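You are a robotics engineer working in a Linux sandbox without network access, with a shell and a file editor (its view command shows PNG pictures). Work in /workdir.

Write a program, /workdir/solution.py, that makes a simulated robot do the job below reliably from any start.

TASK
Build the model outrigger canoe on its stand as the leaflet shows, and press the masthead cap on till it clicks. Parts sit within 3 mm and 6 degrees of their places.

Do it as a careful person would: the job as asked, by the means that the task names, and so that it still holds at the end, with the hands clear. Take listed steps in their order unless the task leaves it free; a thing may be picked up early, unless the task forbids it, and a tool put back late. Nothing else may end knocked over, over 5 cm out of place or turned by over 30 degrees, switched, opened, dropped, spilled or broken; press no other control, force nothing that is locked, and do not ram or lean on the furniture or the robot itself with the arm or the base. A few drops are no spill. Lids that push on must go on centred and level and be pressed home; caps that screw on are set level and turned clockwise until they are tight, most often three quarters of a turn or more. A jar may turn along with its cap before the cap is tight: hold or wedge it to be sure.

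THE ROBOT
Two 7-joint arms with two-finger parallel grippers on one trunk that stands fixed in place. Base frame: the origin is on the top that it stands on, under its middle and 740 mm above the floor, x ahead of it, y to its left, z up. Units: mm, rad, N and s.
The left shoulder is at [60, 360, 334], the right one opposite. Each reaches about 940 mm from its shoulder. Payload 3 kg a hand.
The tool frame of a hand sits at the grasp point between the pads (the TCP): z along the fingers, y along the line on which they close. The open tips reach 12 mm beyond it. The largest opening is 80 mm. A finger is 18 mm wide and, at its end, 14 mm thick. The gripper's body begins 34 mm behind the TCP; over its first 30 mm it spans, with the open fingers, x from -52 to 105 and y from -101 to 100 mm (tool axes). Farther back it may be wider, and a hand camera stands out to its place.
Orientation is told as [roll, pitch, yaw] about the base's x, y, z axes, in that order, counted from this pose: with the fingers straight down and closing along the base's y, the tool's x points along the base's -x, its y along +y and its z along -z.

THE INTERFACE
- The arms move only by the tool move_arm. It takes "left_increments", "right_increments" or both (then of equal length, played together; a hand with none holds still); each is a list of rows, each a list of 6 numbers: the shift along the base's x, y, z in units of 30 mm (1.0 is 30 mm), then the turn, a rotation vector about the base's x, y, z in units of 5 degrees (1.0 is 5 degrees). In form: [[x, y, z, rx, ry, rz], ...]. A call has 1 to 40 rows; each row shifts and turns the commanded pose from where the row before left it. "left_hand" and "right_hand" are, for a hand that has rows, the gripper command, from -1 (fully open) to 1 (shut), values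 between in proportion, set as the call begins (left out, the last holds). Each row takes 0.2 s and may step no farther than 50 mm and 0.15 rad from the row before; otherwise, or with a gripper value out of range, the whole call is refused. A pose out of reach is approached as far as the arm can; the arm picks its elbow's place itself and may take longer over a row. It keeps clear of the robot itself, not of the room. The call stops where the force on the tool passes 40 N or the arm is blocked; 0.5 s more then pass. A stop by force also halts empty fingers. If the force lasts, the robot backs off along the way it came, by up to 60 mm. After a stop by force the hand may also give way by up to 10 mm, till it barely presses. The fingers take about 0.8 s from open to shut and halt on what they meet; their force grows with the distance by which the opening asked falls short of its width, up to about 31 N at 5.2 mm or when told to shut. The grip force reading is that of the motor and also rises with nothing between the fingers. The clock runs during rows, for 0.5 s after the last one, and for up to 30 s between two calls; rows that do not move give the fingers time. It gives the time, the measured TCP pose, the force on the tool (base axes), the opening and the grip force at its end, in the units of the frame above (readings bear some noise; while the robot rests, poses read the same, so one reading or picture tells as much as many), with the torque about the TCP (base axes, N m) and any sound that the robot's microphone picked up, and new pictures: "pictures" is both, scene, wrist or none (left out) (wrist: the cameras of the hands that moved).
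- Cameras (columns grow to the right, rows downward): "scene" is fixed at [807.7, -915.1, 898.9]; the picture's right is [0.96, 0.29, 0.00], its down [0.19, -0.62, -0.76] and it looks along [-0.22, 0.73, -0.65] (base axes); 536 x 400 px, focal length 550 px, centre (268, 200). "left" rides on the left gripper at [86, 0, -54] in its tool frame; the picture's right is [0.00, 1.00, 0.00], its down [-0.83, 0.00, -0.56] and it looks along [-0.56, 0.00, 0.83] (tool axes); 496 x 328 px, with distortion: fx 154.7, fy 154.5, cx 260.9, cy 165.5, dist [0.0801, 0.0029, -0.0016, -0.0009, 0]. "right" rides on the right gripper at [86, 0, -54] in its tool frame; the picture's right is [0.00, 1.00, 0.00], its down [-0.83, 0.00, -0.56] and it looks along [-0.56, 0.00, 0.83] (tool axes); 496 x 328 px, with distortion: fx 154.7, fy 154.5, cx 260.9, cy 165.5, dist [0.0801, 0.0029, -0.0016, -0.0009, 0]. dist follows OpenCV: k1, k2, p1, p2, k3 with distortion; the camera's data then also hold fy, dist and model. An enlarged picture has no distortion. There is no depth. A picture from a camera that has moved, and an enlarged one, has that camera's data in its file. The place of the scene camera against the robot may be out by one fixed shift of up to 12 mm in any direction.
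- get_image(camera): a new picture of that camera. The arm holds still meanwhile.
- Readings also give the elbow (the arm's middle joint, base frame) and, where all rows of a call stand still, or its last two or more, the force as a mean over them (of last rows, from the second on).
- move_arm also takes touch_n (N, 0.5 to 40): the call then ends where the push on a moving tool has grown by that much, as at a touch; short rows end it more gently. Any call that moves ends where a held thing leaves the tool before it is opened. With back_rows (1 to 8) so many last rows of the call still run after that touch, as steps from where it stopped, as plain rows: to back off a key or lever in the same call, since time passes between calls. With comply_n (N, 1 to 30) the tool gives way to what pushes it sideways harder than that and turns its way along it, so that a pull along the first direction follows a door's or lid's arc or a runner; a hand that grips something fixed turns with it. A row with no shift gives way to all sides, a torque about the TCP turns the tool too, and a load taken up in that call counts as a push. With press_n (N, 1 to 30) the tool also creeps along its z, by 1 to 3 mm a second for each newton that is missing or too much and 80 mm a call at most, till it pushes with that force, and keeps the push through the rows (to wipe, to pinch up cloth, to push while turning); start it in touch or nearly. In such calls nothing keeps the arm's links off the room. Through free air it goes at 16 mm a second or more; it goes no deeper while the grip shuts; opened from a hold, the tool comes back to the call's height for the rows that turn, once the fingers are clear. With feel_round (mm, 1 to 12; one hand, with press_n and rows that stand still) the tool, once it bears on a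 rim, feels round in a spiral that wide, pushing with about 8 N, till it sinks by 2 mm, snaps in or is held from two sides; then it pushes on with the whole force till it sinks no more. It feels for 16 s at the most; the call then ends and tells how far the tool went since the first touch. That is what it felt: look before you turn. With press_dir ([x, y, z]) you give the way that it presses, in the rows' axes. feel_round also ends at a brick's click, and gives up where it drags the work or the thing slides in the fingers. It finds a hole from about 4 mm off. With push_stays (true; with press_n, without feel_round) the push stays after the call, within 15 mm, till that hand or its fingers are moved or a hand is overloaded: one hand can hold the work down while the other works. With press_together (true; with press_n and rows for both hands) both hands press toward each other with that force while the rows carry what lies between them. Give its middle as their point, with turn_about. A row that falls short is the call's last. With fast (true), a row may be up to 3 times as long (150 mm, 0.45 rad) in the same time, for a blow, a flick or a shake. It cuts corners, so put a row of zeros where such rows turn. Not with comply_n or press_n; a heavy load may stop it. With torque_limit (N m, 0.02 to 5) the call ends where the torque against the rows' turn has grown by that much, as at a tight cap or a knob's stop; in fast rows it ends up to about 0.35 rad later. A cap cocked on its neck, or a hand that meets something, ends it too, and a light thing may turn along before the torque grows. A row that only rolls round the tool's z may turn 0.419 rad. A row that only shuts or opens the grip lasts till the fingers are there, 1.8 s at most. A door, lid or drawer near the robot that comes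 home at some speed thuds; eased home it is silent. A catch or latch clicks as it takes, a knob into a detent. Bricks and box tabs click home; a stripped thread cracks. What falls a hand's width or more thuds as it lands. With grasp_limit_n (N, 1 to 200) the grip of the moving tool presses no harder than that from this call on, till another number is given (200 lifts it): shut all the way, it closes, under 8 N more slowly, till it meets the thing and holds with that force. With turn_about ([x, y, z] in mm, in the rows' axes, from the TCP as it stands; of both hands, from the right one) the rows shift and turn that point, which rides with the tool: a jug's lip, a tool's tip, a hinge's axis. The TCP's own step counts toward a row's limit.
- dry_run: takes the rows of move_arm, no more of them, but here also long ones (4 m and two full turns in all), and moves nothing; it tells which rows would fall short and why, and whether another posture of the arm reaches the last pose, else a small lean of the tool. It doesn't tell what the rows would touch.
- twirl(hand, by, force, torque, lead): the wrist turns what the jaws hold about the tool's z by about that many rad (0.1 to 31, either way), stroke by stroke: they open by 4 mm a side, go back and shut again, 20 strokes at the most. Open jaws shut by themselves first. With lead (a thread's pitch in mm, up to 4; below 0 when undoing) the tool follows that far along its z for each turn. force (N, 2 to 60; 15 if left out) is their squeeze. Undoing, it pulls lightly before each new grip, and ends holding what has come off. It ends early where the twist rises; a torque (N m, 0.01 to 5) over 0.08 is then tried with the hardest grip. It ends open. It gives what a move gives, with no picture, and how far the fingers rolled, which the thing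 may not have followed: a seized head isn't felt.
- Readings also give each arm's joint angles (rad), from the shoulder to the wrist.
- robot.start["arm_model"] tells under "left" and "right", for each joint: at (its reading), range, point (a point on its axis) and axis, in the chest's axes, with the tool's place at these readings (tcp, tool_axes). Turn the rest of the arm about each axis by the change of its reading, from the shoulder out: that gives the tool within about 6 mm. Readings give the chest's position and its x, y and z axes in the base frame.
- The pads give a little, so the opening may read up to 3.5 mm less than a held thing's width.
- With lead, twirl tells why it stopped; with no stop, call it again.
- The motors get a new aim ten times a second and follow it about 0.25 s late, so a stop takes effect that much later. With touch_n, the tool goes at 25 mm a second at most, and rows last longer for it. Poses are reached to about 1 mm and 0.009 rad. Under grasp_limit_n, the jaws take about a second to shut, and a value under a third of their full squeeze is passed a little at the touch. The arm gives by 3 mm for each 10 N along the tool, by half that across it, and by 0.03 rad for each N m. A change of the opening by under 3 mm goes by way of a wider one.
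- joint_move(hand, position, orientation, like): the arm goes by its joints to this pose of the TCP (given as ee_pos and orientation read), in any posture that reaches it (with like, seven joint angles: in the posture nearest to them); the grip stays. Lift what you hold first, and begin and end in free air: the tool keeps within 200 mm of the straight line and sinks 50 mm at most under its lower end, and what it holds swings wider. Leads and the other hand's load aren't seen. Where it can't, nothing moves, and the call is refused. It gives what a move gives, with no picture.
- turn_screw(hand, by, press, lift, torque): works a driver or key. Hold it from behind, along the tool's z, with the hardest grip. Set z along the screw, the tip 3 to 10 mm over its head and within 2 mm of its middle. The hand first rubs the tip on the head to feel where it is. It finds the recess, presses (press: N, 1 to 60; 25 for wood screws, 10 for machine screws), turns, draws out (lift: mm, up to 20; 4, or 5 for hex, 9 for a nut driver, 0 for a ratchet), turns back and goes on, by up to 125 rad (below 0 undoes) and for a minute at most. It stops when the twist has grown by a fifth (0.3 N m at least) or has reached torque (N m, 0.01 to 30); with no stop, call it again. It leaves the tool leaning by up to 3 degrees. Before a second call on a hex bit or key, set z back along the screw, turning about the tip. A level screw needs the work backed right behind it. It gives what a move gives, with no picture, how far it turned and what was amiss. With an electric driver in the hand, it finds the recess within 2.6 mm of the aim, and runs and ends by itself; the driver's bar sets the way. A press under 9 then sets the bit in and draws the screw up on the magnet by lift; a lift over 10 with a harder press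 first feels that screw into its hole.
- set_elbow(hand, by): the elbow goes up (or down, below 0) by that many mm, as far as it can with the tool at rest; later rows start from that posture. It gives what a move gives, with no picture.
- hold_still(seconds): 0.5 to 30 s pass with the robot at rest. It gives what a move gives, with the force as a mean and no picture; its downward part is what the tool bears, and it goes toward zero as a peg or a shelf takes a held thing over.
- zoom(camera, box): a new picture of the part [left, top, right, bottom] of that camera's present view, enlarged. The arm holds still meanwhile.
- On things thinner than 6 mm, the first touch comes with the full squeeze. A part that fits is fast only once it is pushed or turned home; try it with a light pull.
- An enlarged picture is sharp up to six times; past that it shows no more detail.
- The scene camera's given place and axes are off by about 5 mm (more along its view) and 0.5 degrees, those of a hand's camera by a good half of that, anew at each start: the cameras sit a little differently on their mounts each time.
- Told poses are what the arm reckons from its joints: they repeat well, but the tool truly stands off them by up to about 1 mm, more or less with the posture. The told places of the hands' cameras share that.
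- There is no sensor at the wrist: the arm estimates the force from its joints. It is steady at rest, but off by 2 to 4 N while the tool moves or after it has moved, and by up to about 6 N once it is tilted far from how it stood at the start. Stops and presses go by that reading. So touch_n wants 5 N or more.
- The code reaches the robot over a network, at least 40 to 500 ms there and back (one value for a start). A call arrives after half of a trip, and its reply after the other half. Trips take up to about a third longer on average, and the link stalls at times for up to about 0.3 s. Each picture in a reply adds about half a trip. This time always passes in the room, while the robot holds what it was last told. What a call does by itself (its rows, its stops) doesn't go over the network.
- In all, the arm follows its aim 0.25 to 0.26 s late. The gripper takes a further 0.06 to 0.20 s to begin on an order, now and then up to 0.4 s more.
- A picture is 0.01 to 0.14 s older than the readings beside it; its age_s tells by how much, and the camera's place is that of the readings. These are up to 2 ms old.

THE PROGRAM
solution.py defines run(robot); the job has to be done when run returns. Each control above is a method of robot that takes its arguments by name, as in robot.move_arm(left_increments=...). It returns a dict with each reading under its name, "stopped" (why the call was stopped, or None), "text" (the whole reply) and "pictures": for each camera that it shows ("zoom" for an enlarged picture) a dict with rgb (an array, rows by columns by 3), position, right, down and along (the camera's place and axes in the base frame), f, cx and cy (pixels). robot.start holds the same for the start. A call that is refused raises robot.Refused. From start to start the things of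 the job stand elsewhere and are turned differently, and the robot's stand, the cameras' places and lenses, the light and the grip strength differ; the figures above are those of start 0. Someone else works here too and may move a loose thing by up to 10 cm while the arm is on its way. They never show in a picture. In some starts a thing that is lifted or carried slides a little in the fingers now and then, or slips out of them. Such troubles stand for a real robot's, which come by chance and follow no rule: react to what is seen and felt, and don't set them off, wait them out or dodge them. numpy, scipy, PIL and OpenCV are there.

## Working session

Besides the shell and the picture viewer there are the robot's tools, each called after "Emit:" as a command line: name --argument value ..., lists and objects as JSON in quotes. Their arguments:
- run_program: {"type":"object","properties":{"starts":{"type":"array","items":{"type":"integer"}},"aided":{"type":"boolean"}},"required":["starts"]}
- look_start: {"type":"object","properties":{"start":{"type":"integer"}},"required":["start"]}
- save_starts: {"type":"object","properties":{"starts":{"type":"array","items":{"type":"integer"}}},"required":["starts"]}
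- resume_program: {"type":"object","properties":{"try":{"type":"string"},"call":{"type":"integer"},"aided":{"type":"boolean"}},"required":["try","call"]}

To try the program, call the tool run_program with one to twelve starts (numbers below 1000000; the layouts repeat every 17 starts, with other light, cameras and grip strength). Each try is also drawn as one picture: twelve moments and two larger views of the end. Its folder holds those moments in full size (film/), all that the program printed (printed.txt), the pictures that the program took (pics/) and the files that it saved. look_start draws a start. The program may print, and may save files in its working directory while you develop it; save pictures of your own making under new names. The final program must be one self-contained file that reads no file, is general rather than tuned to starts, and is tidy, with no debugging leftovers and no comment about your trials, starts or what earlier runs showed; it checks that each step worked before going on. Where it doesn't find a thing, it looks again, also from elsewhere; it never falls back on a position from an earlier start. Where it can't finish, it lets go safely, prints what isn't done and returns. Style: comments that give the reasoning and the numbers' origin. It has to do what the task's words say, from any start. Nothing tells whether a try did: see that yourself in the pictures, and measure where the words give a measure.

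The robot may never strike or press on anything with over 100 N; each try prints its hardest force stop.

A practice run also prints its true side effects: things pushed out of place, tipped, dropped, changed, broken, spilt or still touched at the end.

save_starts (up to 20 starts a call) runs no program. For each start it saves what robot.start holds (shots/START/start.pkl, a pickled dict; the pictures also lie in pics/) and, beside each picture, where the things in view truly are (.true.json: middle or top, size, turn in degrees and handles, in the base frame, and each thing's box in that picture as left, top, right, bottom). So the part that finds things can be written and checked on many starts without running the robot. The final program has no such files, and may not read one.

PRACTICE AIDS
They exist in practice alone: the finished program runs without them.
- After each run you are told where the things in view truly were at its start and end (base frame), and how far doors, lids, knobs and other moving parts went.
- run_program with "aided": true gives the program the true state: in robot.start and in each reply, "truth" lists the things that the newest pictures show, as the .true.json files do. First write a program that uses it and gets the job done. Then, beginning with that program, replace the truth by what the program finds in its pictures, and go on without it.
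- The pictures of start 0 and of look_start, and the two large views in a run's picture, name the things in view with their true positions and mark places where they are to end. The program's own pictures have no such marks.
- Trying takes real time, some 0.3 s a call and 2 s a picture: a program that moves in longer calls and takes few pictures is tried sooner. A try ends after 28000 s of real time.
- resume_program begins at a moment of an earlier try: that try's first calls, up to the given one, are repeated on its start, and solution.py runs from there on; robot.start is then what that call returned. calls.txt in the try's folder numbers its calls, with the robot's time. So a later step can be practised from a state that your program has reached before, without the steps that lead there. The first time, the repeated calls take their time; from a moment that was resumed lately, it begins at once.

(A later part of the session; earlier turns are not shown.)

```bash
cd /workdir && cat src/30_vision.py src/35_search.py
```

```text
# ----------------------------------------------------------------------------------------------
# Pictures, and laying shapes over them.
# ----------------------------------------------------------------------------------------------

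WAYS = np.float32([(np.cos(a), np.sin(a)) for a in np.radians(range(0, 360, 30))])


def told_pose(picture):
    axes = np.array([picture["right"], picture["down"], picture["along"]]).T
    return pose(picture["position"], Rotation.from_matrix(axes).as_matrix())


class View:
    """An enlarged picture (these have no distortion) with the pose of its camera."""

    def __init__(self, picture, where, grey=None, hands=(), station=None):
        self.pose = where
        self.f = picture["f"]
        self.centre = np.array([picture["cx"], picture["cy"]]) - 0.5    # pixel 0 spans 0 to 1
        self.rgb = np.asarray(picture["rgb"], np.uint8)
        self.size = np.array(self.rgb.shape[1::-1])
        self.grey = grey            # the colour of the grey board in this camera
        self.hands = list(hands)    # fingers that may hide something
        self.station = station      # pictures taken without moving in between share one

    @property
    def eye(self):
        return self.pose[:3, 3]

    def project(self, points):
        local = apply(inverse(self.pose), points)
        depth = np.maximum(local[..., 2], 1.0)
        return local[..., :2] * (self.f / depth)[..., None] + self.centre, depth

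    def rays(self, pixels):
        local = np.c_[(np.reshape(pixels, (-1, 2)) - self.centre) / self.f,
                      np.ones(np.size(pixels) // 2)]
        return unit(local @ self.pose[:3, :3].T)

    def on_level(self, pixels, height):
        rays = self.rays(pixels)
        return self.eye + rays * ((height - self.eye[2]) / np.minimum(rays[:, 2:], -1e-3))

    def shows(self, pixels, border=0):
        return ((pixels >= border) & (pixels <= self.size - 1 - border)).all(-1)

    def flow(self, points, frame):
        """How pixels move (n, 2, 6) when their points are nudged in frame."""
        local = apply(inverse(self.pose), points)
        axes = self.pose[:3, :3].T
        slope = axes[None, :2] - (local[:, :2] / local[:, 2:])[..., None] * axes[2]
        slope *= (self.f / local[:, 2])[:, None, None]
        lever = np.radians(np.cross((points - frame[:3, 3])[:, None], slope))
        return np.concatenate([slope @ frame[:3, :3], lever @ frame[:3, :3]], 2)

    # What is worked out from a picture takes megabytes, so only the latest results are kept.

    @functools.lru_cache(maxsize=4)
    def smooth(self):
        """Squares of pixel values go with the light; blurring those leaves edges where they are."""
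        return np.sqrt(cv2.GaussianBlur(np.float32(self.rgb) ** 2, (0, 0), 0.7))

    @functools.lru_cache(maxsize=18)
    def paints(self):
        return np.uint8(255 * paint_chances(self.smooth(), self.grey))

    def likeness(self, paint):
        """For each pixel, from 0 to 1, how well its colour suits a paint."""
        return self.paints()[paint] / np.float32(255)

    @functools.lru_cache(maxsize=8)
    def edges(self):
        """The strength of the edges (0 to 255) that face each of six ways, 30 degrees apart."""
        smooth = cv2.GaussianBlur(contrast_scale(self.smooth()), (0, 0), 0.7)
        dx, dy = (cv2.Sobel(smooth, -1, *order, scale=1 / 8) for order in ((1, 0), (0, 1)))
        xx, xy, yy = (sum(cv2.split(product)) for product in (dx * dx, dx * dy, dy * dy))
        strength, maps = 255 * saturate(np.sqrt(xx + yy)), []
        for c, s in WAYS[:6]:
            share = (c * c * xx + 2 * c * s * xy + s * s * yy) / (xx + yy + 1e-9)
            maps.append(np.uint8(strength * np.square(np.square(share))))
        return maps

    @functools.lru_cache(maxsize=20)
    def edge_maps(self, paint, blur):
        """For each of WAYS, how near a pixel is to an edge that has the paint behind it."""
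        if blur:
            reach = np.ones((2 * (blur // 2) + 1,) * 2, np.uint8)
            return np.array([cv2.blur(cv2.dilate(edges, reach), (blur + 1, blur + 1))
                             for edges in self.edge_maps(paint, 0)])
        likeness, maps = self.likeness(paint), []
        for way, edges in zip(np.rint(2.6 * WAYS).astype(int), 2 * self.edges()):
            behind, before = (np.roll(likeness, side * way, (1, 0)) for side in (1, -1))
            maps.append(np.uint8(edges * suits(behind, before)))
        return np.array(maps)


def contrast_scale(rgb):
    """Square roots of the colours, so that edges count about alike in light and in shade."""
    return np.sqrt(rgb + 4)


def saturate(slope):
    """Edge strength from 0 to 1. Grain gives slopes near 0.05 a pixel, a clear edge 0.5."""
    return slope ** 2 / (slope ** 2 + 0.17 ** 2)


def suits(behind, before):
    """The worth of an edge, from the likeness to the part's paint behind it and before it."""
    return (0.25 + 0.75 * behind) * (1 - 0.3 * before)


def lookup(image, pixels):
    pixels = np.asarray(pixels, np.float32)
    return cv2.remap(image, pixels[..., 0], pixels[..., 1], cv2.INTER_LINEAR,
                     borderMode=cv2.BORDER_REPLICATE)


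class Outline:
    """Points on those edges of some things that a view should show."""

    def __init__(self, view, things, others, most=500):
        found = [self.facing_edges(view, thing) for thing in things]
        a, b, outward, paint, mouth = (np.concatenate(column) for column in zip(*found))
        # Cut the edges into pieces of at most 0.5 mm, then take one piece every few pixels.
        counts = np.ceil(np.linalg.norm(b - a, axis=1) / 0.5).astype(int)
        edge = np.repeat(np.arange(len(a)), counts)
        share = (np.arange(len(edge)) - np.repeat(np.cumsum(counts) - counts, counts) + 0.5)
        piece = (b - a)[edge] / counts[edge, None]
        points = a[edge] + piece * share[:, None]
        pixels, depth = view.project(points)
        along = view.project(points + piece)[0] - pixels
        length = np.linalg.norm(along, axis=1) * (view.shows(pixels, 6) & (depth > 20))
        spacing = max(4.0, length.sum() / (1.5 * most))
        pick = np.flatnonzero(np.diff(np.cumsum(length) // spacing, prepend=0))
        edge, points, pixels = edge[pick], points[pick], pixels[pick]
        normal = unit(along[pick] @ [[0, 1], [-1, 0]])
        leaving = view.project(points + 0.1 * outward[edge])[0] - pixels
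        normal *= np.where((normal * leaving).sum(1) < 0, -1, 1)[:, None]

        # An edge shows if nothing lies before it and the surfaces on its two sides differ.
        rays = view.rays(np.vstack([pixels, pixels - 1.5 * normal, pixels + 1.5 * normal]))
        hit, colour, facing, _ = cast([*things, *others, *view.hands], view.eye, rays)
        hit, colour, facing = hit.reshape(3, -1), colour.reshape(3, -1), facing.reshape(3, -1, 3)
        differs = (colour[1] != colour[2]) | ((facing[1] * facing[2]).sum(1) < 0.7) | mouth[edge]
        keep = ((hit[0] > np.linalg.norm(points - view.eye, axis=1) - 0.4) & differs
                & (colour != ROBOT).all(0) & (colour[1] == paint[edge]))
        self.view, self.points, self.pixels = view, points[keep], pixels[keep]
        self.normal, self.paint = normal[keep], paint[edge][keep]
        # A fold between two faces of one paint may not show at all under even light.
        self.sure = ((colour[1] != colour[2]) | mouth[edge])[keep]

    @staticmethod
    def facing_edges(view, thing):
        shape = thing.shape
        a, b, n0, n1 = shape.edges.transpose(1, 0, 2)
        sight = apply(inverse(thing.pose), view.eye) - a
        front0, front1 = (sight * n0).sum(1) > 0, (sight * n1).sum(1) > 0
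        keep = np.where(shape.is_mouth, front0, (front0 != front1) | (front0 & shape.is_crease))
        seen, other = np.where(front0[:, None], n0, n1), np.where(front0[:, None], n1, n0)
        outward = np.where((front0 == front1)[:, None] | shape.is_mouth[:, None],
                           other - seen * (seen * other).sum(1)[:, None], n0 + n1)
        # The outline of a rounded edge lies a little inside that of a sharp one.
        mitre = (n0 + n1) / np.maximum(1 + (n0 * n1).sum(1), 0.5)[:, None]
        across = unit(np.cross(b - a, sight))
        reach = (mitre * across).sum(1)
        inset = across * (shape.rounding * (reach - np.sign(reach))
                          * ((front0 != front1) & ~shape.is_mouth))[:, None]
        return (apply(thing.pose, (a - inset)[keep]), apply(thing.pose, (b - inset)[keep]),
                outward[keep] @ thing.pose[:3, :3].T, shape.edge_paint[keep], shape.is_mouth[keep])

    def crossings(self, reach):
        """The picture's edges along each normal: their offsets in pixels and their worth."""
        steps = np.arange(-reach - 3, reach + 4)
        line = self.pixels[:, None] + steps[:, None] * self.normal[:, None]
        beside = (self.normal @ [[0, 1], [-1, 0]])[:, None]
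        colour = sum(lookup(self.view.smooth(), line + d * beside) for d in (-1.5, 0, 1.5)) / 3
        slope = np.linalg.norm(np.gradient(colour ** 2, axis=1), axis=2)
        scaled = np.linalg.norm(np.gradient(contrast_scale(colour), axis=1), axis=2)
        like = np.zeros_like(slope)
        for paint in np.unique(self.paint):
            like[self.paint == paint] = lookup(self.view.likeness(paint), line[self.paint == paint])
        low, mid, high = slope[:, 2:-4], slope[:, 3:-3], slope[:, 4:-2]
        peak = (mid >= low) & (mid > high)
        offset = steps[3:-3] + peak * 0.5 * (high - low) / np.maximum(2 * mid - low - high, 1e-6)
        return offset, peak * saturate(scaled[:, 3:-3]) * suits(like[:, :-6], like[:, 6:])


class Fit:
    """Moves things, as one body, till their edges lie on the edges in the views.

    spread tells how far they may be off along and about the axes of frame. Afterwards score is the
    share of their edges that the pictures bear out, and covariance tells how well each of the six
    ways of moving is pinned down."""

    ARM_ERROR = 0.3     # mm by which the arm's own error differs between nearby postures

    def __init__(self, things, views, others, spread, frame=None, search=True):
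        self.things, self.views = things, views
        self.others = [t for t in others if t not in things]
        self.spread = np.array(spread, float)
        self.frame = pose(things[0].middle, things[0].pose[:3, :3]) if frame is None else frame
        self.before = [t.pose for t in things]
        self.change, self.score, self.count = np.zeros(6), 0.0, 0
        self.covariance = np.diag(self.spread ** 2)
        # The last station is taken as true; each other one may be shifted a little against it.
        self.stations = [s for s in dict.fromkeys(v.station for v in views)
                         if s != views[-1].station]
        self.shifts = np.zeros(3 * len(self.stations))
        if search:
            self.search()
        for reach in (7, 4, 3):
            self.polish(reach)

    def move(self, change):
        self.change = change
        for thing, before in zip(self.things, self.before):
            thing.pose = nudge(self.frame, change) @ before

    def undo(self):
        self.move(np.zeros(6))

    def pivot(self):
        return self.frame @ pose(self.change[:3])

    def outlines(self, most):
        outlines = [Outline(view, self.things, self.others, most) for view in self.views]
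        return [o for o in outlines if len(o.points) >= 5]

    def search(self):
        """Narrows a swarm of trial poses down on ever sharper edge maps."""
        random = np.random.default_rng(0)
        covariance = np.diag(self.spread ** 2)
        for round_ in range(9):
            if round_ % 3 == 0:
                outlines, origin = self.outlines(160), self.change
                flows = [o.view.flow(o.points, self.pivot()).astype(np.float32) for o in outlines]
            if not outlines:
                return
            trials = random.multivariate_normal(self.change, covariance, 700)
            trials[0] = self.change
            worth = 0.0
            for o, flow in zip(outlines, flows):
                moved = flow @ (trials - origin).astype(np.float32).T
                scatter = np.median((moved * o.normal[..., None]).sum(1).std(1))
                blur = int(2 ** np.clip(np.round(np.log2(0.7 * scatter + 1e-3)), 2, 5))
                at = np.rint(moved + o.pixels[..., None]).astype(int)
                u, v = (np.clip(at[:, k], 0, o.view.size[k] - 1) for k in (0, 1))
                way = np.rint(np.arctan2(o.normal[:, 1], o.normal[:, 0]) * 6 / np.pi).astype(int)
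                for paint in np.unique(o.paint):
                    k = o.paint == paint
                    found = o.view.edge_maps(paint, blur)[way[k, None] % 12, v[k], u[k]]
                    worth = worth + (np.where(o.sure[k, None], 1, np.float32(0.4)) * found).sum(0) / 255
            worth = worth / sum(len(o.points) for o in outlines)
            worth -= 0.003 * ((trials / self.spread) ** 2).sum(1)
            best = trials[np.argsort(-worth)[:30]]
            self.move(best[:6].mean(0))
            covariance = 0.9 * np.cov(best.T) + 0.15 * covariance

    def polish(self, reach):
        """Least squares on the nearest edges, within reach pixels of where they are expected."""
        rows, offsets, worths, sure = [], [], [], []
        for o in self.outlines(500):
            slope = (o.view.flow(o.points, self.pivot()) * o.normal[..., None]).sum(1)
            row = np.hstack([slope] + [slope[:, :3] * (o.view.station == s) for s in self.stations])
            o.pixels = o.pixels + o.normal * (row[:, 6:] @ self.shifts)[:, None]
            offset, worth = o.crossings(reach)
            rows.append(row), offsets.append(offset), worths.append(worth), sure.append(o.sure)
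        if not rows:
            return
        rows, offsets, worths, sure = (np.concatenate(c) for c in (rows, offsets, worths, sure))
        state, step = np.r_[self.change, self.shifts], np.zeros(rows.shape[1])
        prior = 1 / np.r_[self.spread, np.full(len(self.shifts), self.ARM_ERROR)] ** 2
        each, trust = np.arange(len(rows)), np.where(sure, 1.0, 0.3)
        for width in np.geomspace(reach / 2, 1.0, 8):
            nearness = worths * np.exp(-0.5 * ((offsets - (rows @ step)[:, None]) / width) ** 2)
            choice = nearness.argmax(1)
            # Neighbouring points share their errors, so each counts as if good to 3 pixels only.
            weight = trust * nearness[each, choice] / 3.0 ** 2
            information = rows.T * weight @ rows + np.diag(prior)
            step = np.linalg.solve(information,
                                   rows.T @ (weight * offsets[each, choice]) - prior * state)
        self.move(self.change + step[:6])
        self.shifts = self.shifts + step[6:]
        self.covariance = np.linalg.inv(information)[:6, :6]
        close = np.abs(offsets - (rows @ step)[:, None]) < 1.8
        borne_out = np.minimum((worths * close).max(1) / 0.4, 1)
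        self.count = int(sure.sum())
        self.score = float(borne_out[sure].sum() / (self.count + 5))


# ----------------------------------------------------------------------------------------------
# Finding things whose place is not known.
# ----------------------------------------------------------------------------------------------

def from_above(view, image, points):
    """What an image of a view shows at points, and whether the view takes them in."""
    pixels, depth = view.project(points)
    return lookup(image, pixels), view.shows(pixels) & (depth > 20)


def cover(view, solids, grow=0):
    """A mask of the pixels that (pose, solid) pairs take up."""
    mask = np.zeros(view.size[::-1], np.uint8)
    for where, solid in solids:
        pixels, depth = view.project(apply(where, solid.points))
        if depth.max() > 20:
            cv2.fillConvexPoly(mask, cv2.convexHull(np.rint(pixels).astype(np.int32)), 1)
    return cv2.dilate(mask, np.ones((2 * grow + 1,) * 2, np.uint8)) > 0


def find_board(views):
    """A rough pose of the board: a grey oblong on brown wood, with the dark stand to one side."""
    cell = 6
    ticks = np.arange(-120, 121) * cell
    grid = np.stack(np.meshgrid(ticks + 500, ticks, BOARD_TOP, indexing="ij"), -1)[:, :, 0]
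    total, count = 0.0, 1e-3
    for view in views:
        hidden = cover(view, [(hand.pose, s) for hand in view.hands for s in hand.shape.solids], 3)
        image = np.dstack([tones(cv2.blur(view.rgb, (3, 3))), hidden])
        seen, inside = from_above(view, image.astype(np.float32), grid)
        weight = (inside * (1 - seen[..., 3]))[..., None]
        total, count = total + weight * seen[..., :3], count + weight
    mosaic = np.where(count > 0.5, total / count, total.sum((0, 1)) / count.sum())

    rim = np.stack(np.meshgrid(ticks[88:-88], ticks[54:-54], 0, indexing="ij"), -1)[:, :, 0]
    eye, things = 1e5 * Z, [Thing("", BOARD, np.eye(4)), Thing("", STAND, STAND_ON_BOARD)]
    paints = cast(things, eye, unit(rim.reshape(-1, 3) - eye))[1]
    template = np.float32([PAINTS.get(p, PAINTS[TEAK])[:3] for p in paints]).reshape(rim.shape)

    matches, trust = [], np.float32([1, 1, 0.5])    # shade changes brightness more than hue
    for yaw in range(0, 360, 3):
        spin = cv2.getRotationMatrix2D((120, 120), -yaw, 1)
        turned = cv2.warpAffine(np.float32(mosaic), spin, (241, 241), borderMode=cv2.BORDER_REPLICATE)
        likeness = cv2.matchTemplate(turned * trust, template * trust, cv2.TM_CCOEFF_NORMED)
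        best = np.unravel_index(likeness.argmax(), likeness.shape)
        offset = (best - (np.array(likeness.shape) - 1) / 2) * cell
        matches.append((likeness.max(), upright((500, 0, 0), yaw) @ pose((*offset, 0))))
    return max(matches, key=lambda match: match[0])[1]


class Evidence:
    """Where the views show paints that the things already known do not account for."""

    UNSURE = 0.25       # the worth of a place that a view does not show

    def __init__(self, views, known):
        self.views, self.known = views, known

    @functools.lru_cache(maxsize=48)
    def image(self, view, paint):
        solids = [(t.pose, s) for t in self.known + view.hands for s in t.shape.solids]
        # The drawings on the leaflet have every paint, and the table has that of the hull.
        explained = cover(view, [(where, s) for where, s in solids
                                 if s.paint in (paint, ROBOT) or s is LEAFLET.solids[0]], 3)
        if paint == TEAK:
            explained |= ~cover(view, solids)
        hidden = cover(view, [(where, s) for where, s in solids if s.paint != GREY])
        likeness = np.maximum(view.likeness(paint), self.UNSURE * hidden)
        return np.uint8(255 * np.where(explained, self.UNSURE, likeness) + 0.5)

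    def at(self, view, paint, points):
        seen, inside = from_above(view, self.image(view, paint), points)
        return np.where(inside, seen / 255 - self.UNSURE, 0), inside

    def spots(self, kind, relief, middle, reach, count):
        """The places within reach of middle where most of the kind's paint shows."""
        ticks = [np.arange(m - r, m + r, 3) for m, r in zip(middle, reach)]
        grid = np.stack(np.meshgrid(*ticks, 0, indexing="ij"), -1)[:, :, 0]
        grid[..., 2] = relief.under(grid, -8) + 10
        seen, inside = np.sum([self.at(view, kind.paint, grid) for view in self.views], 0)
        worth = cv2.GaussianBlur(seen / (inside + 1), (0, 0), 1 + kind.shape.radius / 50)
        for _ in range(count):
            spot = grid[np.unravel_index(worth.argmax(), worth.shape)]
            worth[np.linalg.norm(grid - spot, axis=2) < 10 + kind.shape.radius] = -1
            yield spot - 10 * Z

    def worth(self, shape, poses):
        """For each pose, how well the colours in the views agree with the shape's paints."""
        points, normals, paints = shape.skin(160)
        placed = apply(poses, points)
        facing = normals @ np.swapaxes(poses[:, :3, :3], 1, 2)
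        total, count = 0.0, len(points) / 4
        for view in self.showing(placed[0]):
            front = ((view.eye - placed) * facing).sum(2) > 0
            for paint in np.unique(paints):
                seen, inside = self.at(view, paint, placed[:, paints == paint])
                total = total + (seen * front[:, paints == paint]).sum(1)
                count = count + (inside * front[:, paints == paint]).sum(1)
        return total / count + np.zeros(len(poses))

    def showing(self, points):
        """The views that take in most of these points, the sharpest one last."""
        views = [v for v in self.views if v.shows(v.project(points)[0]).mean() > 0.3]
        return sorted(views, key=lambda v: v.f / v.project(points)[1].mean())

    def lay(self, shape, rest, spot):
        """The best pose of a shape that lies in one way near a spot."""
        random = np.random.default_rng(0)
        base = shape.resting(rest)
        scale = np.array([4 + shape.radius / 4] * 2 + [180])
        trials = random.uniform(-1, 1, (500, 3)) * scale
        for share in (0.2, 0.1, 0.04, 0):
            poses = np.tile(pose(spot), (len(trials), 1, 1))
            poses[:, :2, 3] += trials[:, :2]
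            poses[:, :3, :3] = turn(trials[:, 2:] * Z)
            worth = self.worth(shape, poses @ base)
            trials = np.repeat(trials[np.argsort(-worth)[:10]], 20, 0)
            trials += random.normal(size=trials.shape) * scale * (share, share, share / 3)
        return poses[worth.argmax()] @ base


def slack(shape, mm):
    """The spread of a pose by which no point of the shape is much more than mm off."""
    half = np.ptp(shape.corners, axis=0) / 2
    return np.r_[mm, mm, mm, np.minimum(np.degrees(mm / np.sqrt(half @ half - half ** 2)), 4 * mm)]


def choose(thing, guesses, evidence, mm):
    """Fits a thing from each guess, leaves it at the best, and gives that fit's score."""
    results = []
    for guess in guesses:
        thing.pose = guess
        views = evidence.showing(thing.corners)[-4:]
        if views:
            fit = Fit([thing], views, evidence.known, slack(thing.shape, mm))
            colour = evidence.worth(thing.shape, thing.pose[None])[0]
            # Of two poses that are borne out alike, the one that explains more edges is right.
            results.append((fit.score + colour / 3 + np.log(fit.count + 1) / 8, fit.score, thing.pose))
            log("  guess", thing.name, thing.middle, thing.pose[:3, 2], fit.score, fit.count, colour)
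    if not results:
        return 0.0
    _, score, thing.pose = max(results, key=lambda result: result[0])
    return score


def bedded(shape, where, relief):
    """The pose, tilted like the ground under it and set down on that ground."""
    skin = shape.skin(160)[0]
    points = apply(where, skin)
    middle = points.mean(0)
    slope = np.linalg.lstsq((points - middle)[:, :2], relief.under(points, -1), rcond=None)[0]
    where = nudge(pose(middle), np.r_[0, 0, 0, turn_of(swing(Z, (*-slope, 1)))]) @ where
    return shifted(where, (1 - relief.room(apply(where, skin), -1)) * Z)


def ways_to_lie(kind, spot, evidence, relief):
    """Likely poses of a part near a spot, each with the worth of its colours, the best first."""
    shape, found = kind.shape, []
    for rest in kind.rests:
        laid = evidence.lay(shape, rest, spot)
        for quarter in range(4):        # colour alone does not tell one end from another
            flat = nudge(pose(apply(laid, shape.middle)), np.r_[0, 0, 0, 90 * quarter * Z]) @ laid
            for where in (flat, bedded(shape, flat, relief)):
                if all(np.abs(difference(kind.twin_of(other, where), where)).max() > 4
                       for _, other in found):
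                    found.append((evidence.worth(shape, where[None])[0], where))
    return sorted(found, key=lambda match: -match[0])
```

```bash
cd /workdir && cat src/40_room.py src/45_chain.py src/50_arm.py
```

```text
# ----------------------------------------------------------------------------------------------
# Keeping clear. The scene is a map of heights, so from any free pose the way straight up is free.
# ----------------------------------------------------------------------------------------------

# Margins in mm. Things are located to about 0.5 mm and the arm is true to about 1 mm at rest;
# on its way it cuts corners, and its links are modelled only roughly.
FINGER_MARGIN, PALM_MARGIN, TRAVEL_MARGIN = 1, 3, 12


def box_skin(spans, spacing):
    ticks = [np.linspace(low, high, int(np.ceil((high - low) / spacing)) + 1) for low, high in spans]
    points = np.array(list(itertools.product(*ticks)))
    return points[((points == points[0]) | (points == points[-1])).any(1)]


# The hand behind its fingers, measured in pictures from the other hand (tool frame).
PALM_BOXES = [((-52, -28), (-17, 17), (-83, -45)),                                      # plug box
              ((75, 110), (-12, 12), (-84, -50)),                                       # camera
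              *[((-half, half), (-103, 103), z) for half, z in                          # tapered body
                [(19, (-42, -34)), (22, (-56, -42)), (26, (-75, -56)), (31, (-110, -75))]],
              ((30, 85), (-8, 8), (-96, -66)),                                          # bracket
              ((-45, 45), (-102, 88), (-150, -108))]                                    # flange
PALM_SKIN = np.vstack([box_skin(spans, 8) for spans in PALM_BOXES])
HAND_SKIN = np.vstack([box_skin(spans, 20)       # for travel, whatever the opening
                       for spans in PALM_BOXES + [((-10, 10), (-66, 66), (-36, 12))]])


@functools.lru_cache(maxsize=None)
def finger_skin(gap):
    return np.vstack([box_skin(spans, 3.7) for spans in finger_boxes(gap)])


@functools.lru_cache(maxsize=40)
def footprint(shape, pose_bytes):
    """The top of each solid of a shape on a 1 mm grid, with the grid's lowest corner."""
    where, patches = np.frombuffer(pose_bytes).reshape(4, 4), []
    for solid in shape.solids:
        points = apply(where, solid.points)[:, :2]
        low, high = np.floor(points.min(0)).astype(int), np.ceil(points.max(0)).astype(int)
        x, y = np.ogrid[low[0]:high[0] + 1, low[1]:high[1] + 1]
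        top, bottom = np.inf, -np.inf
        for a, b, c, d in solid.planes @ inverse(where) + (0, 0, 1e-7, 0):
            level = -(a * x + b * y + d) / c
            top, bottom = (np.minimum(top, level), bottom) if c > 0 else (top, np.maximum(bottom, level))
        patches.append((low, np.where(top >= bottom, top, 0).astype(np.float32)))
    return patches


class Relief:
    CORNER, SIZE = np.array([-200, -900]), (1300, 1800)     # covers all that the arms can reach

    def __init__(self, things):
        self.heights, self.padded = np.zeros(self.SIZE, np.float32), {}
        for thing in things:
            for low, patch in footprint(thing.shape, thing.pose.tobytes()):
                x, y = low - self.CORNER
                area = self.heights[x:x + patch.shape[0], y:y + patch.shape[1]]
                if area.shape == patch.shape:
                    np.maximum(area, patch, out=area)

    def under(self, points, margin):
        """The highest ground within margin of points; with a margin below zero, the lowest."""
        if margin not in self.padded:
            window = np.ones((2 * abs(margin) + 1,) * 2, np.uint8)
            self.padded[margin] = (cv2.dilate if margin > 0 else cv2.erode)(self.heights, window)
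        x, y = (np.clip(points[..., k] - self.CORNER[k] + 0.5, 0, self.SIZE[k] - 1).astype(int)
                for k in (0, 1))
        return self.padded[margin][x, y]

    def room(self, points, margin):
        """How far points could sink and still keep the margin (below zero: they are too low)."""
        return (points[..., 2] - self.under(points, margin)).min(-1) - margin


# ----------------------------------------------------------------------------------------------
# The arm's joints, to foresee its posture, and ways through the air.
# ----------------------------------------------------------------------------------------------

DOWN = np.diag([-1.0, 1.0, -1.0])       # the tool's axes at orientation zero

# The lower half of a ball of radius 1, with points close enough that no mast fits between them.
DOME = np.array([(x, y, -np.sqrt(max(0, 1 - x * x - y * y))) for x in np.linspace(-1, 1, 7)
                 for y in np.linspace(-1, 1, 7) if x * x + y * y < 1.01])


class Chain:
    # In rad. At a joint's limit the arm would swing its elbow far out; at the elbow's it just stops.
    LIMIT_MARGINS = np.array([0.12, 0.12, 0.12, 0.02, 0.12, 0.12, 0.12])

    def __init__(self, model, chest):
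        self.zero, self.limits = np.array(model["at"]), np.array(model["range"]).T
        self.points, self.axes = apply(chest, model["point"]), unit(model["axis"]) @ chest[:3, :3].T
        axes = Rotation.from_matrix(np.transpose(model["tool_axes"])).as_matrix()
        self.tool = chest @ pose(model["tcp"], axes)

    def forward(self, joints):
        """The tool's pose, and a point on each joint's axis with its direction."""
        turns = Rotation.from_rotvec(self.axes * (joints - self.zero)[:, None]).as_matrix()
        rotation, shift, points, axes = np.eye(3), np.zeros(3), [], []
        for point, axis, turned in zip(self.points, self.axes, turns):
            points.append(rotation @ point + shift)
            axes.append(rotation @ axis)
            rotation = rotation @ turned
            shift = points[-1] - rotation @ point
        return pose(shift, rotation) @ self.tool, np.array(points), np.array(axes)

    def follow(self, joints, target):
        """The joints after a short step, and whether it gets there. They move the least they can."""
        for _ in range(8):
            tool, points, axes = self.forward(joints)
            error = np.r_[(target - tool)[:3, 3] / 300,
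                          np.radians(turn_of(target[:3, :3] @ tool[:3, :3].T))]
            if np.linalg.norm(error) < 0.003:
                return joints, True
            slope = np.vstack([np.cross(axes, tool[:3, 3] - points).T / 300, axes.T])
            joints = joints + slope.T @ np.linalg.solve(slope @ slope.T + 0.004 * np.eye(6), error)
        return joints, False

    def spare(self, joints):
        """How far the joint that is nearest to its limit can still go, less the margin."""
        return (np.minimum(joints - self.limits[0], self.limits[1] - joints) - self.LIMIT_MARGINS).min()

    def underside(self, joints):
        """Points under the links, taken as rows of balls whose sizes were read from pictures."""
        tool, points, axes = self.forward(joints)
        elbow, wrist = points[3], points[4]
        back = axes[4] * np.sign(axes[4] @ (elbow - wrist))
        links = [(points[1], elbow, 70), (wrist + 384 * back, wrist + 190 * back, 58),
                 (wrist + 150 * back, wrist, 56),
                 (wrist + 150 * back + 70 * axes[5], wrist + 80 * axes[5], 50),
                 (*apply(tool, [-140 * Z, -250 * Z]), 47)]
        return np.vstack([centre + radius * DOME for a, b, radius in links
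                          for centre in np.linspace(a, b, 4)])

    def trace(self, joints, path, relief, least=None):
        """The joints at the end of a path, or None if the arm cannot safely follow it."""
        if least is None:       # a joint that is within its margin already has to get out of it
            least = min(0.0, self.spare(joints) - 0.02)
        for tool in path:
            joints, arrives = self.follow(joints, tool)
            if (not arrives or self.spare(joints) < least
                    or relief.room(self.underside(joints), TRAVEL_MARGIN) < 0):
                return None
        return joints

    def can_end(self, joints, path, relief):
        """A quick test of the last pose of a path alone."""
        for tool in path[4::4]:
            joints, _ = self.follow(joints, tool)
        return self.trace(joints, path[-1:], relief, 0.0) is not None


def line(a, b, step=30.0, turn_step=8.0):
    """Poses in even steps from a (left out) to b."""
    off = difference(a, b)
    count = int(np.ceil(max(np.linalg.norm(off[:3]) / step, np.linalg.norm(off[3:]) / turn_step, 1)))
    return [a @ pose(off[:3] * share, turn(off[3:] * share))
            for share in np.arange(1, count + 1) / count]


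def yaw_and_lean(tool):
    lean = swing(-Z, tool[:3, 2])
    level = lean.T @ tool[:3, :3] @ DOWN
    return turn_of(level)[2], turn_of(lean) @ level


def crossings(a, b):
    """For each way round of turning, level paths from a to over b: turning evenly, late and early."""
    (yaw, lean), (yaw_b, lean_b) = yaw_and_lean(a), yaw_and_lean(b)
    short, way = (yaw_b - yaw + 180) % 360 - 180, (b - a)[:3, 3] * (1, 1, 0)

    def path(spin, begin, end):
        turning = abs(spin) + np.linalg.norm(lean_b - lean)
        rows = int(max(np.linalg.norm(way) / 24, turning / 8 / (end - begin)))
        shares = np.linspace(0, 1, rows + 2)[:, None]
        turned = np.clip((shares - begin) / (end - begin), 0, 1)
        axes = turn((yaw + turned * spin) * Z) @ turn(lean + turned * (lean_b - lean)) @ DOWN
        return list(map(pose, a[:3, 3] + shares * way, axes))

    return [[path(spin, *timing) for timing in ((0, 1), (0.5, 1), (0, 0.5))]
            for spin in (short, short - np.copysign(360, short))]


def route(chain, joints, a, b, relief, skin):
    """Up from a and across to over b, no higher than skin (tool frame) needs in order to pass.

    Gives the two legs and the joints down at b, or None."""
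    # Someone may have moved a loose part into the way. An empty hand passes over all of them, a
    # load only over the small ones: it is kept low, so that it has less far to fall.
    floor = 80 if skin is HAND_SKIN else 38
    options = []
    for path in sum((paths for paths in crossings(a, b)
                     if chain.can_end(joints, paths[0] + line(paths[0][-1], b), relief)), []):
        points = apply(np.array(path), skin)
        needs = np.maximum(-relief.room(points, TRAVEL_MARGIN), floor - points[..., 2].min(1))
        needs[-1] = max(needs[-1], (b - a)[2, 3])
        # It climbs by 36 mm a row at most, two rows ahead of the need, and never sinks on the way.
        rows = np.arange(len(path))
        rises = (needs - 36 * np.maximum(0, rows - rows[:, None] - 2)).max(1).clip(0)
        # The links may need more height than the hand does. A row counts as 2 mm of height.
        options += [(rises[-1] + more + 2 * len(path), rises + more, path) for more in (0, 70)]
    for _, rises, path in sorted(options, key=lambda option: option[0]):
        across = [shifted(tool, rise * Z) for tool, rise in zip(path, rises)]
        up = line(a, across[0])
        arrival = chain.trace(joints, up + across[::2] + line(across[-1], b), relief)
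        if arrival is not None:
            return up, across[1:], arrival
    return None


# ----------------------------------------------------------------------------------------------
# One arm with its hand and camera.
# ----------------------------------------------------------------------------------------------

class Trouble(Exception):
    """Something did not go as planned; the message says what was seen or felt."""


class Dropped(Trouble):
    """A part has fallen, and may have knocked others."""


@contextlib.contextmanager
def reported():
    """Prints any trouble and goes on."""
    try:
        yield
    except Trouble as trouble:
        print(trouble)
        log("TROUBLE", trouble)


def with_pauses(*legs):
    """The arm lags by a row and a half, so it waits for two at the end of each leg."""
    return [tool for leg in legs for tool in leg + leg[-1:] * 2]


class Arm:
    OPEN = 80.0

    def __init__(self, robot, side, sounds):
        self.robot, self.side = robot, side
        self.sounds = sounds                # all that the microphone has picked up, word by word
        start = robot.start
        chest = pose(start["chest position"], np.transpose(start["chest axes"]))
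        self.chain = Chain(start["arm_model"][side], chest)
        self.read(start)
        self.aim = self.tool                # rows count from the last aim, not from the tool
        self.lens = start["pictures"][side]
        self.mount = inverse(self.tool) @ told_pose(self.lens)
        self.grey = None                    # the board's colour in this camera
        self.station = None                 # stands for the present pose once the arm is at rest
        # Out of the other arm's way, and higher than anything on the table.
        self.outward = np.sign(self.chain.points[0, 1])
        self.parking = pose(self.chain.points[0] * (1, 1, 0) + (330, 70 * self.outward, 370), DOWN)
        self.is_parked = False

    def listen(self, reply):
        self.sounds += re.findall(r"\w+", str(reply.get("heard") or ""))
        log_reply(reply)
        return reply

    def read(self, reply):
        self.reply = self.listen(reply)
        axes = Rotation.from_euler("xyz", reply[self.side + "_orientation"]).as_matrix() @ DOWN
        self.tool = pose(reply[self.side + "_ee_pos"], axes)
        self.joints = np.array(reply[self.side + "_joint angles"])
        self.force = np.array(reply[self.side + "_force"])
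        self.gap = reply[self.side + "_finger_gap"]

    def call(self, control, **arguments):
        try:
            self.read(control(**arguments))
        except self.robot.Refused as refusal:
            raise Trouble(f"the {self.side} arm refused: {refusal}") from refusal

    def move(self, path, gap=None, **options):
        """Goes through the poses of path, one a row. Gives why it was stopped, or None."""
        self.station, self.is_parked = None, False
        if gap is not None:
            options[self.side + "_hand"] = float(np.clip(1 - 2 * gap / self.OPEN, -1, 1))
        for first in range(0, len(path), 40):
            aims = [self.aim, *path[first:first + 40]]
            rows = [np.r_[(b - a)[:3, 3] / 30, turn_of(b[:3, :3] @ a[:3, :3].T) / 5].tolist()
                    for a, b in zip(aims, aims[1:])]
            self.call(self.robot.move_arm, **{self.side + "_increments": rows}, **options)
            if self.reply["stopped"] or "press_n" in options:   # either one shifts the robot's aim
                self.aim = self.tool
                return self.reply["stopped"]
            self.aim = aims[-1]
        return None

    def travel(self, *legs, gap=None):
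        """Moves through free air."""
        stopped = self.move(with_pauses(*legs), gap)
        miss = np.linalg.norm((self.aim - self.tool)[:3, 3])
        if stopped or miss > 12:
            self.aim = self.tool
            raise Trouble(f"the {self.side} arm did not arrive: {stopped or f'{miss:.0f} mm short'}")

    def ease_to(self, target, start, **options):
        """Comes to target in stages, from start mm (a vector) beside it.

        Friction leaves the tool up to 2.5 mm off its aim, and by much the same as long as it keeps
        going one way. So each stage aims off by what the stage before it missed."""
        lead = np.eye(4)
        for share in (1, 0.6, 0.3, 0):
            path = line(self.aim, shifted(target, share * start) @ lead, 5)
            stopped = self.move(path + path[-1:], **options)
            if stopped:
                return stopped
            lead = inverse(self.tool) @ self.aim
        log("  eased", (self.tool - target)[:3, 3], difference(target, self.tool)[3:], (self.aim - self.tool)[:3, 3])
        return None

    def open(self, gap):
        self.move([self.aim] * 3, gap)

    def settle(self):
        """The arm creeps on for a second or so after a move; pictures need it at rest."""
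        for _ in range(0 if self.station else 5):
            before = self.tool
            self.read(self.robot.hold_still(seconds=0.5))
            if np.abs(difference(before, self.tool)).max() < 0.25:
                break
        self.station = self.station or object()

    def rise(self, height):
        """Goes straight up to a height, or as far toward it as the arm reaches."""
        if self.aim[2, 3] < height:
            with contextlib.suppress(Trouble):
                self.travel(line(self.aim, shifted(self.aim, (height - self.aim[2, 3]) * Z)))

    def straighten(self):
        """Undoes the twist that the upper arm and forearm gather from move to move."""
        like = self.joints * (0, 1, 0, 1, 0, 1, 0)
        self.call(self.robot.joint_move, hand=self.side, position=self.parking[:3, 3].tolist(),
                  orientation=[0, 0, 0], like=like.tolist())
        self.aim, self.station, self.is_parked = self.parking, None, True

    def look(self, points=None, load=None):
        """A picture that is enlarged as far as it can be with these points in it."""
        self.settle()
        where = self.tool @ self.mount
        size = np.array(self.lens["rgb"].shape[1::-1], float)
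        low, span = np.zeros(2), size
        if points is not None:
            local = apply(inverse(where), points)
            slopes = np.clip(local[:, :2] / np.maximum(local[:, 2:], 1), -2, 2)
            slopes *= 1 + self.lens.get("dist", [0])[0] * (slopes ** 2).sum(1, keepdims=True)
            pixels = np.clip(slopes * self.lens["f"] + (self.lens["cx"], self.lens["cy"]), 0, size)
            span = size * np.clip((np.ptp(pixels, axis=0) / size).max(), 1 / 6, 1)
            low = np.clip((pixels.min(0) + pixels.max(0) - span) / 2, 0, size - span)
        corners = np.r_[low, low + span].round().tolist()
        reply = self.listen(self.robot.zoom(camera=self.side, box=corners))
        hand = [Thing("fingers", fingers_shape(round(self.gap)), self.tool)]
        if load:
            hand.append(Thing(load.name, load.shape, load.pose))
        return View(reply["pictures"]["zoom"], where, self.grey, hand, self.station)


def around(points, margin):
    """The points, each moved by margin along and against every axis."""
    return (np.reshape(points, (-1, 1, 3)) + margin * np.vstack([np.eye(3), -np.eye(3)])).reshape(-1, 3)
```

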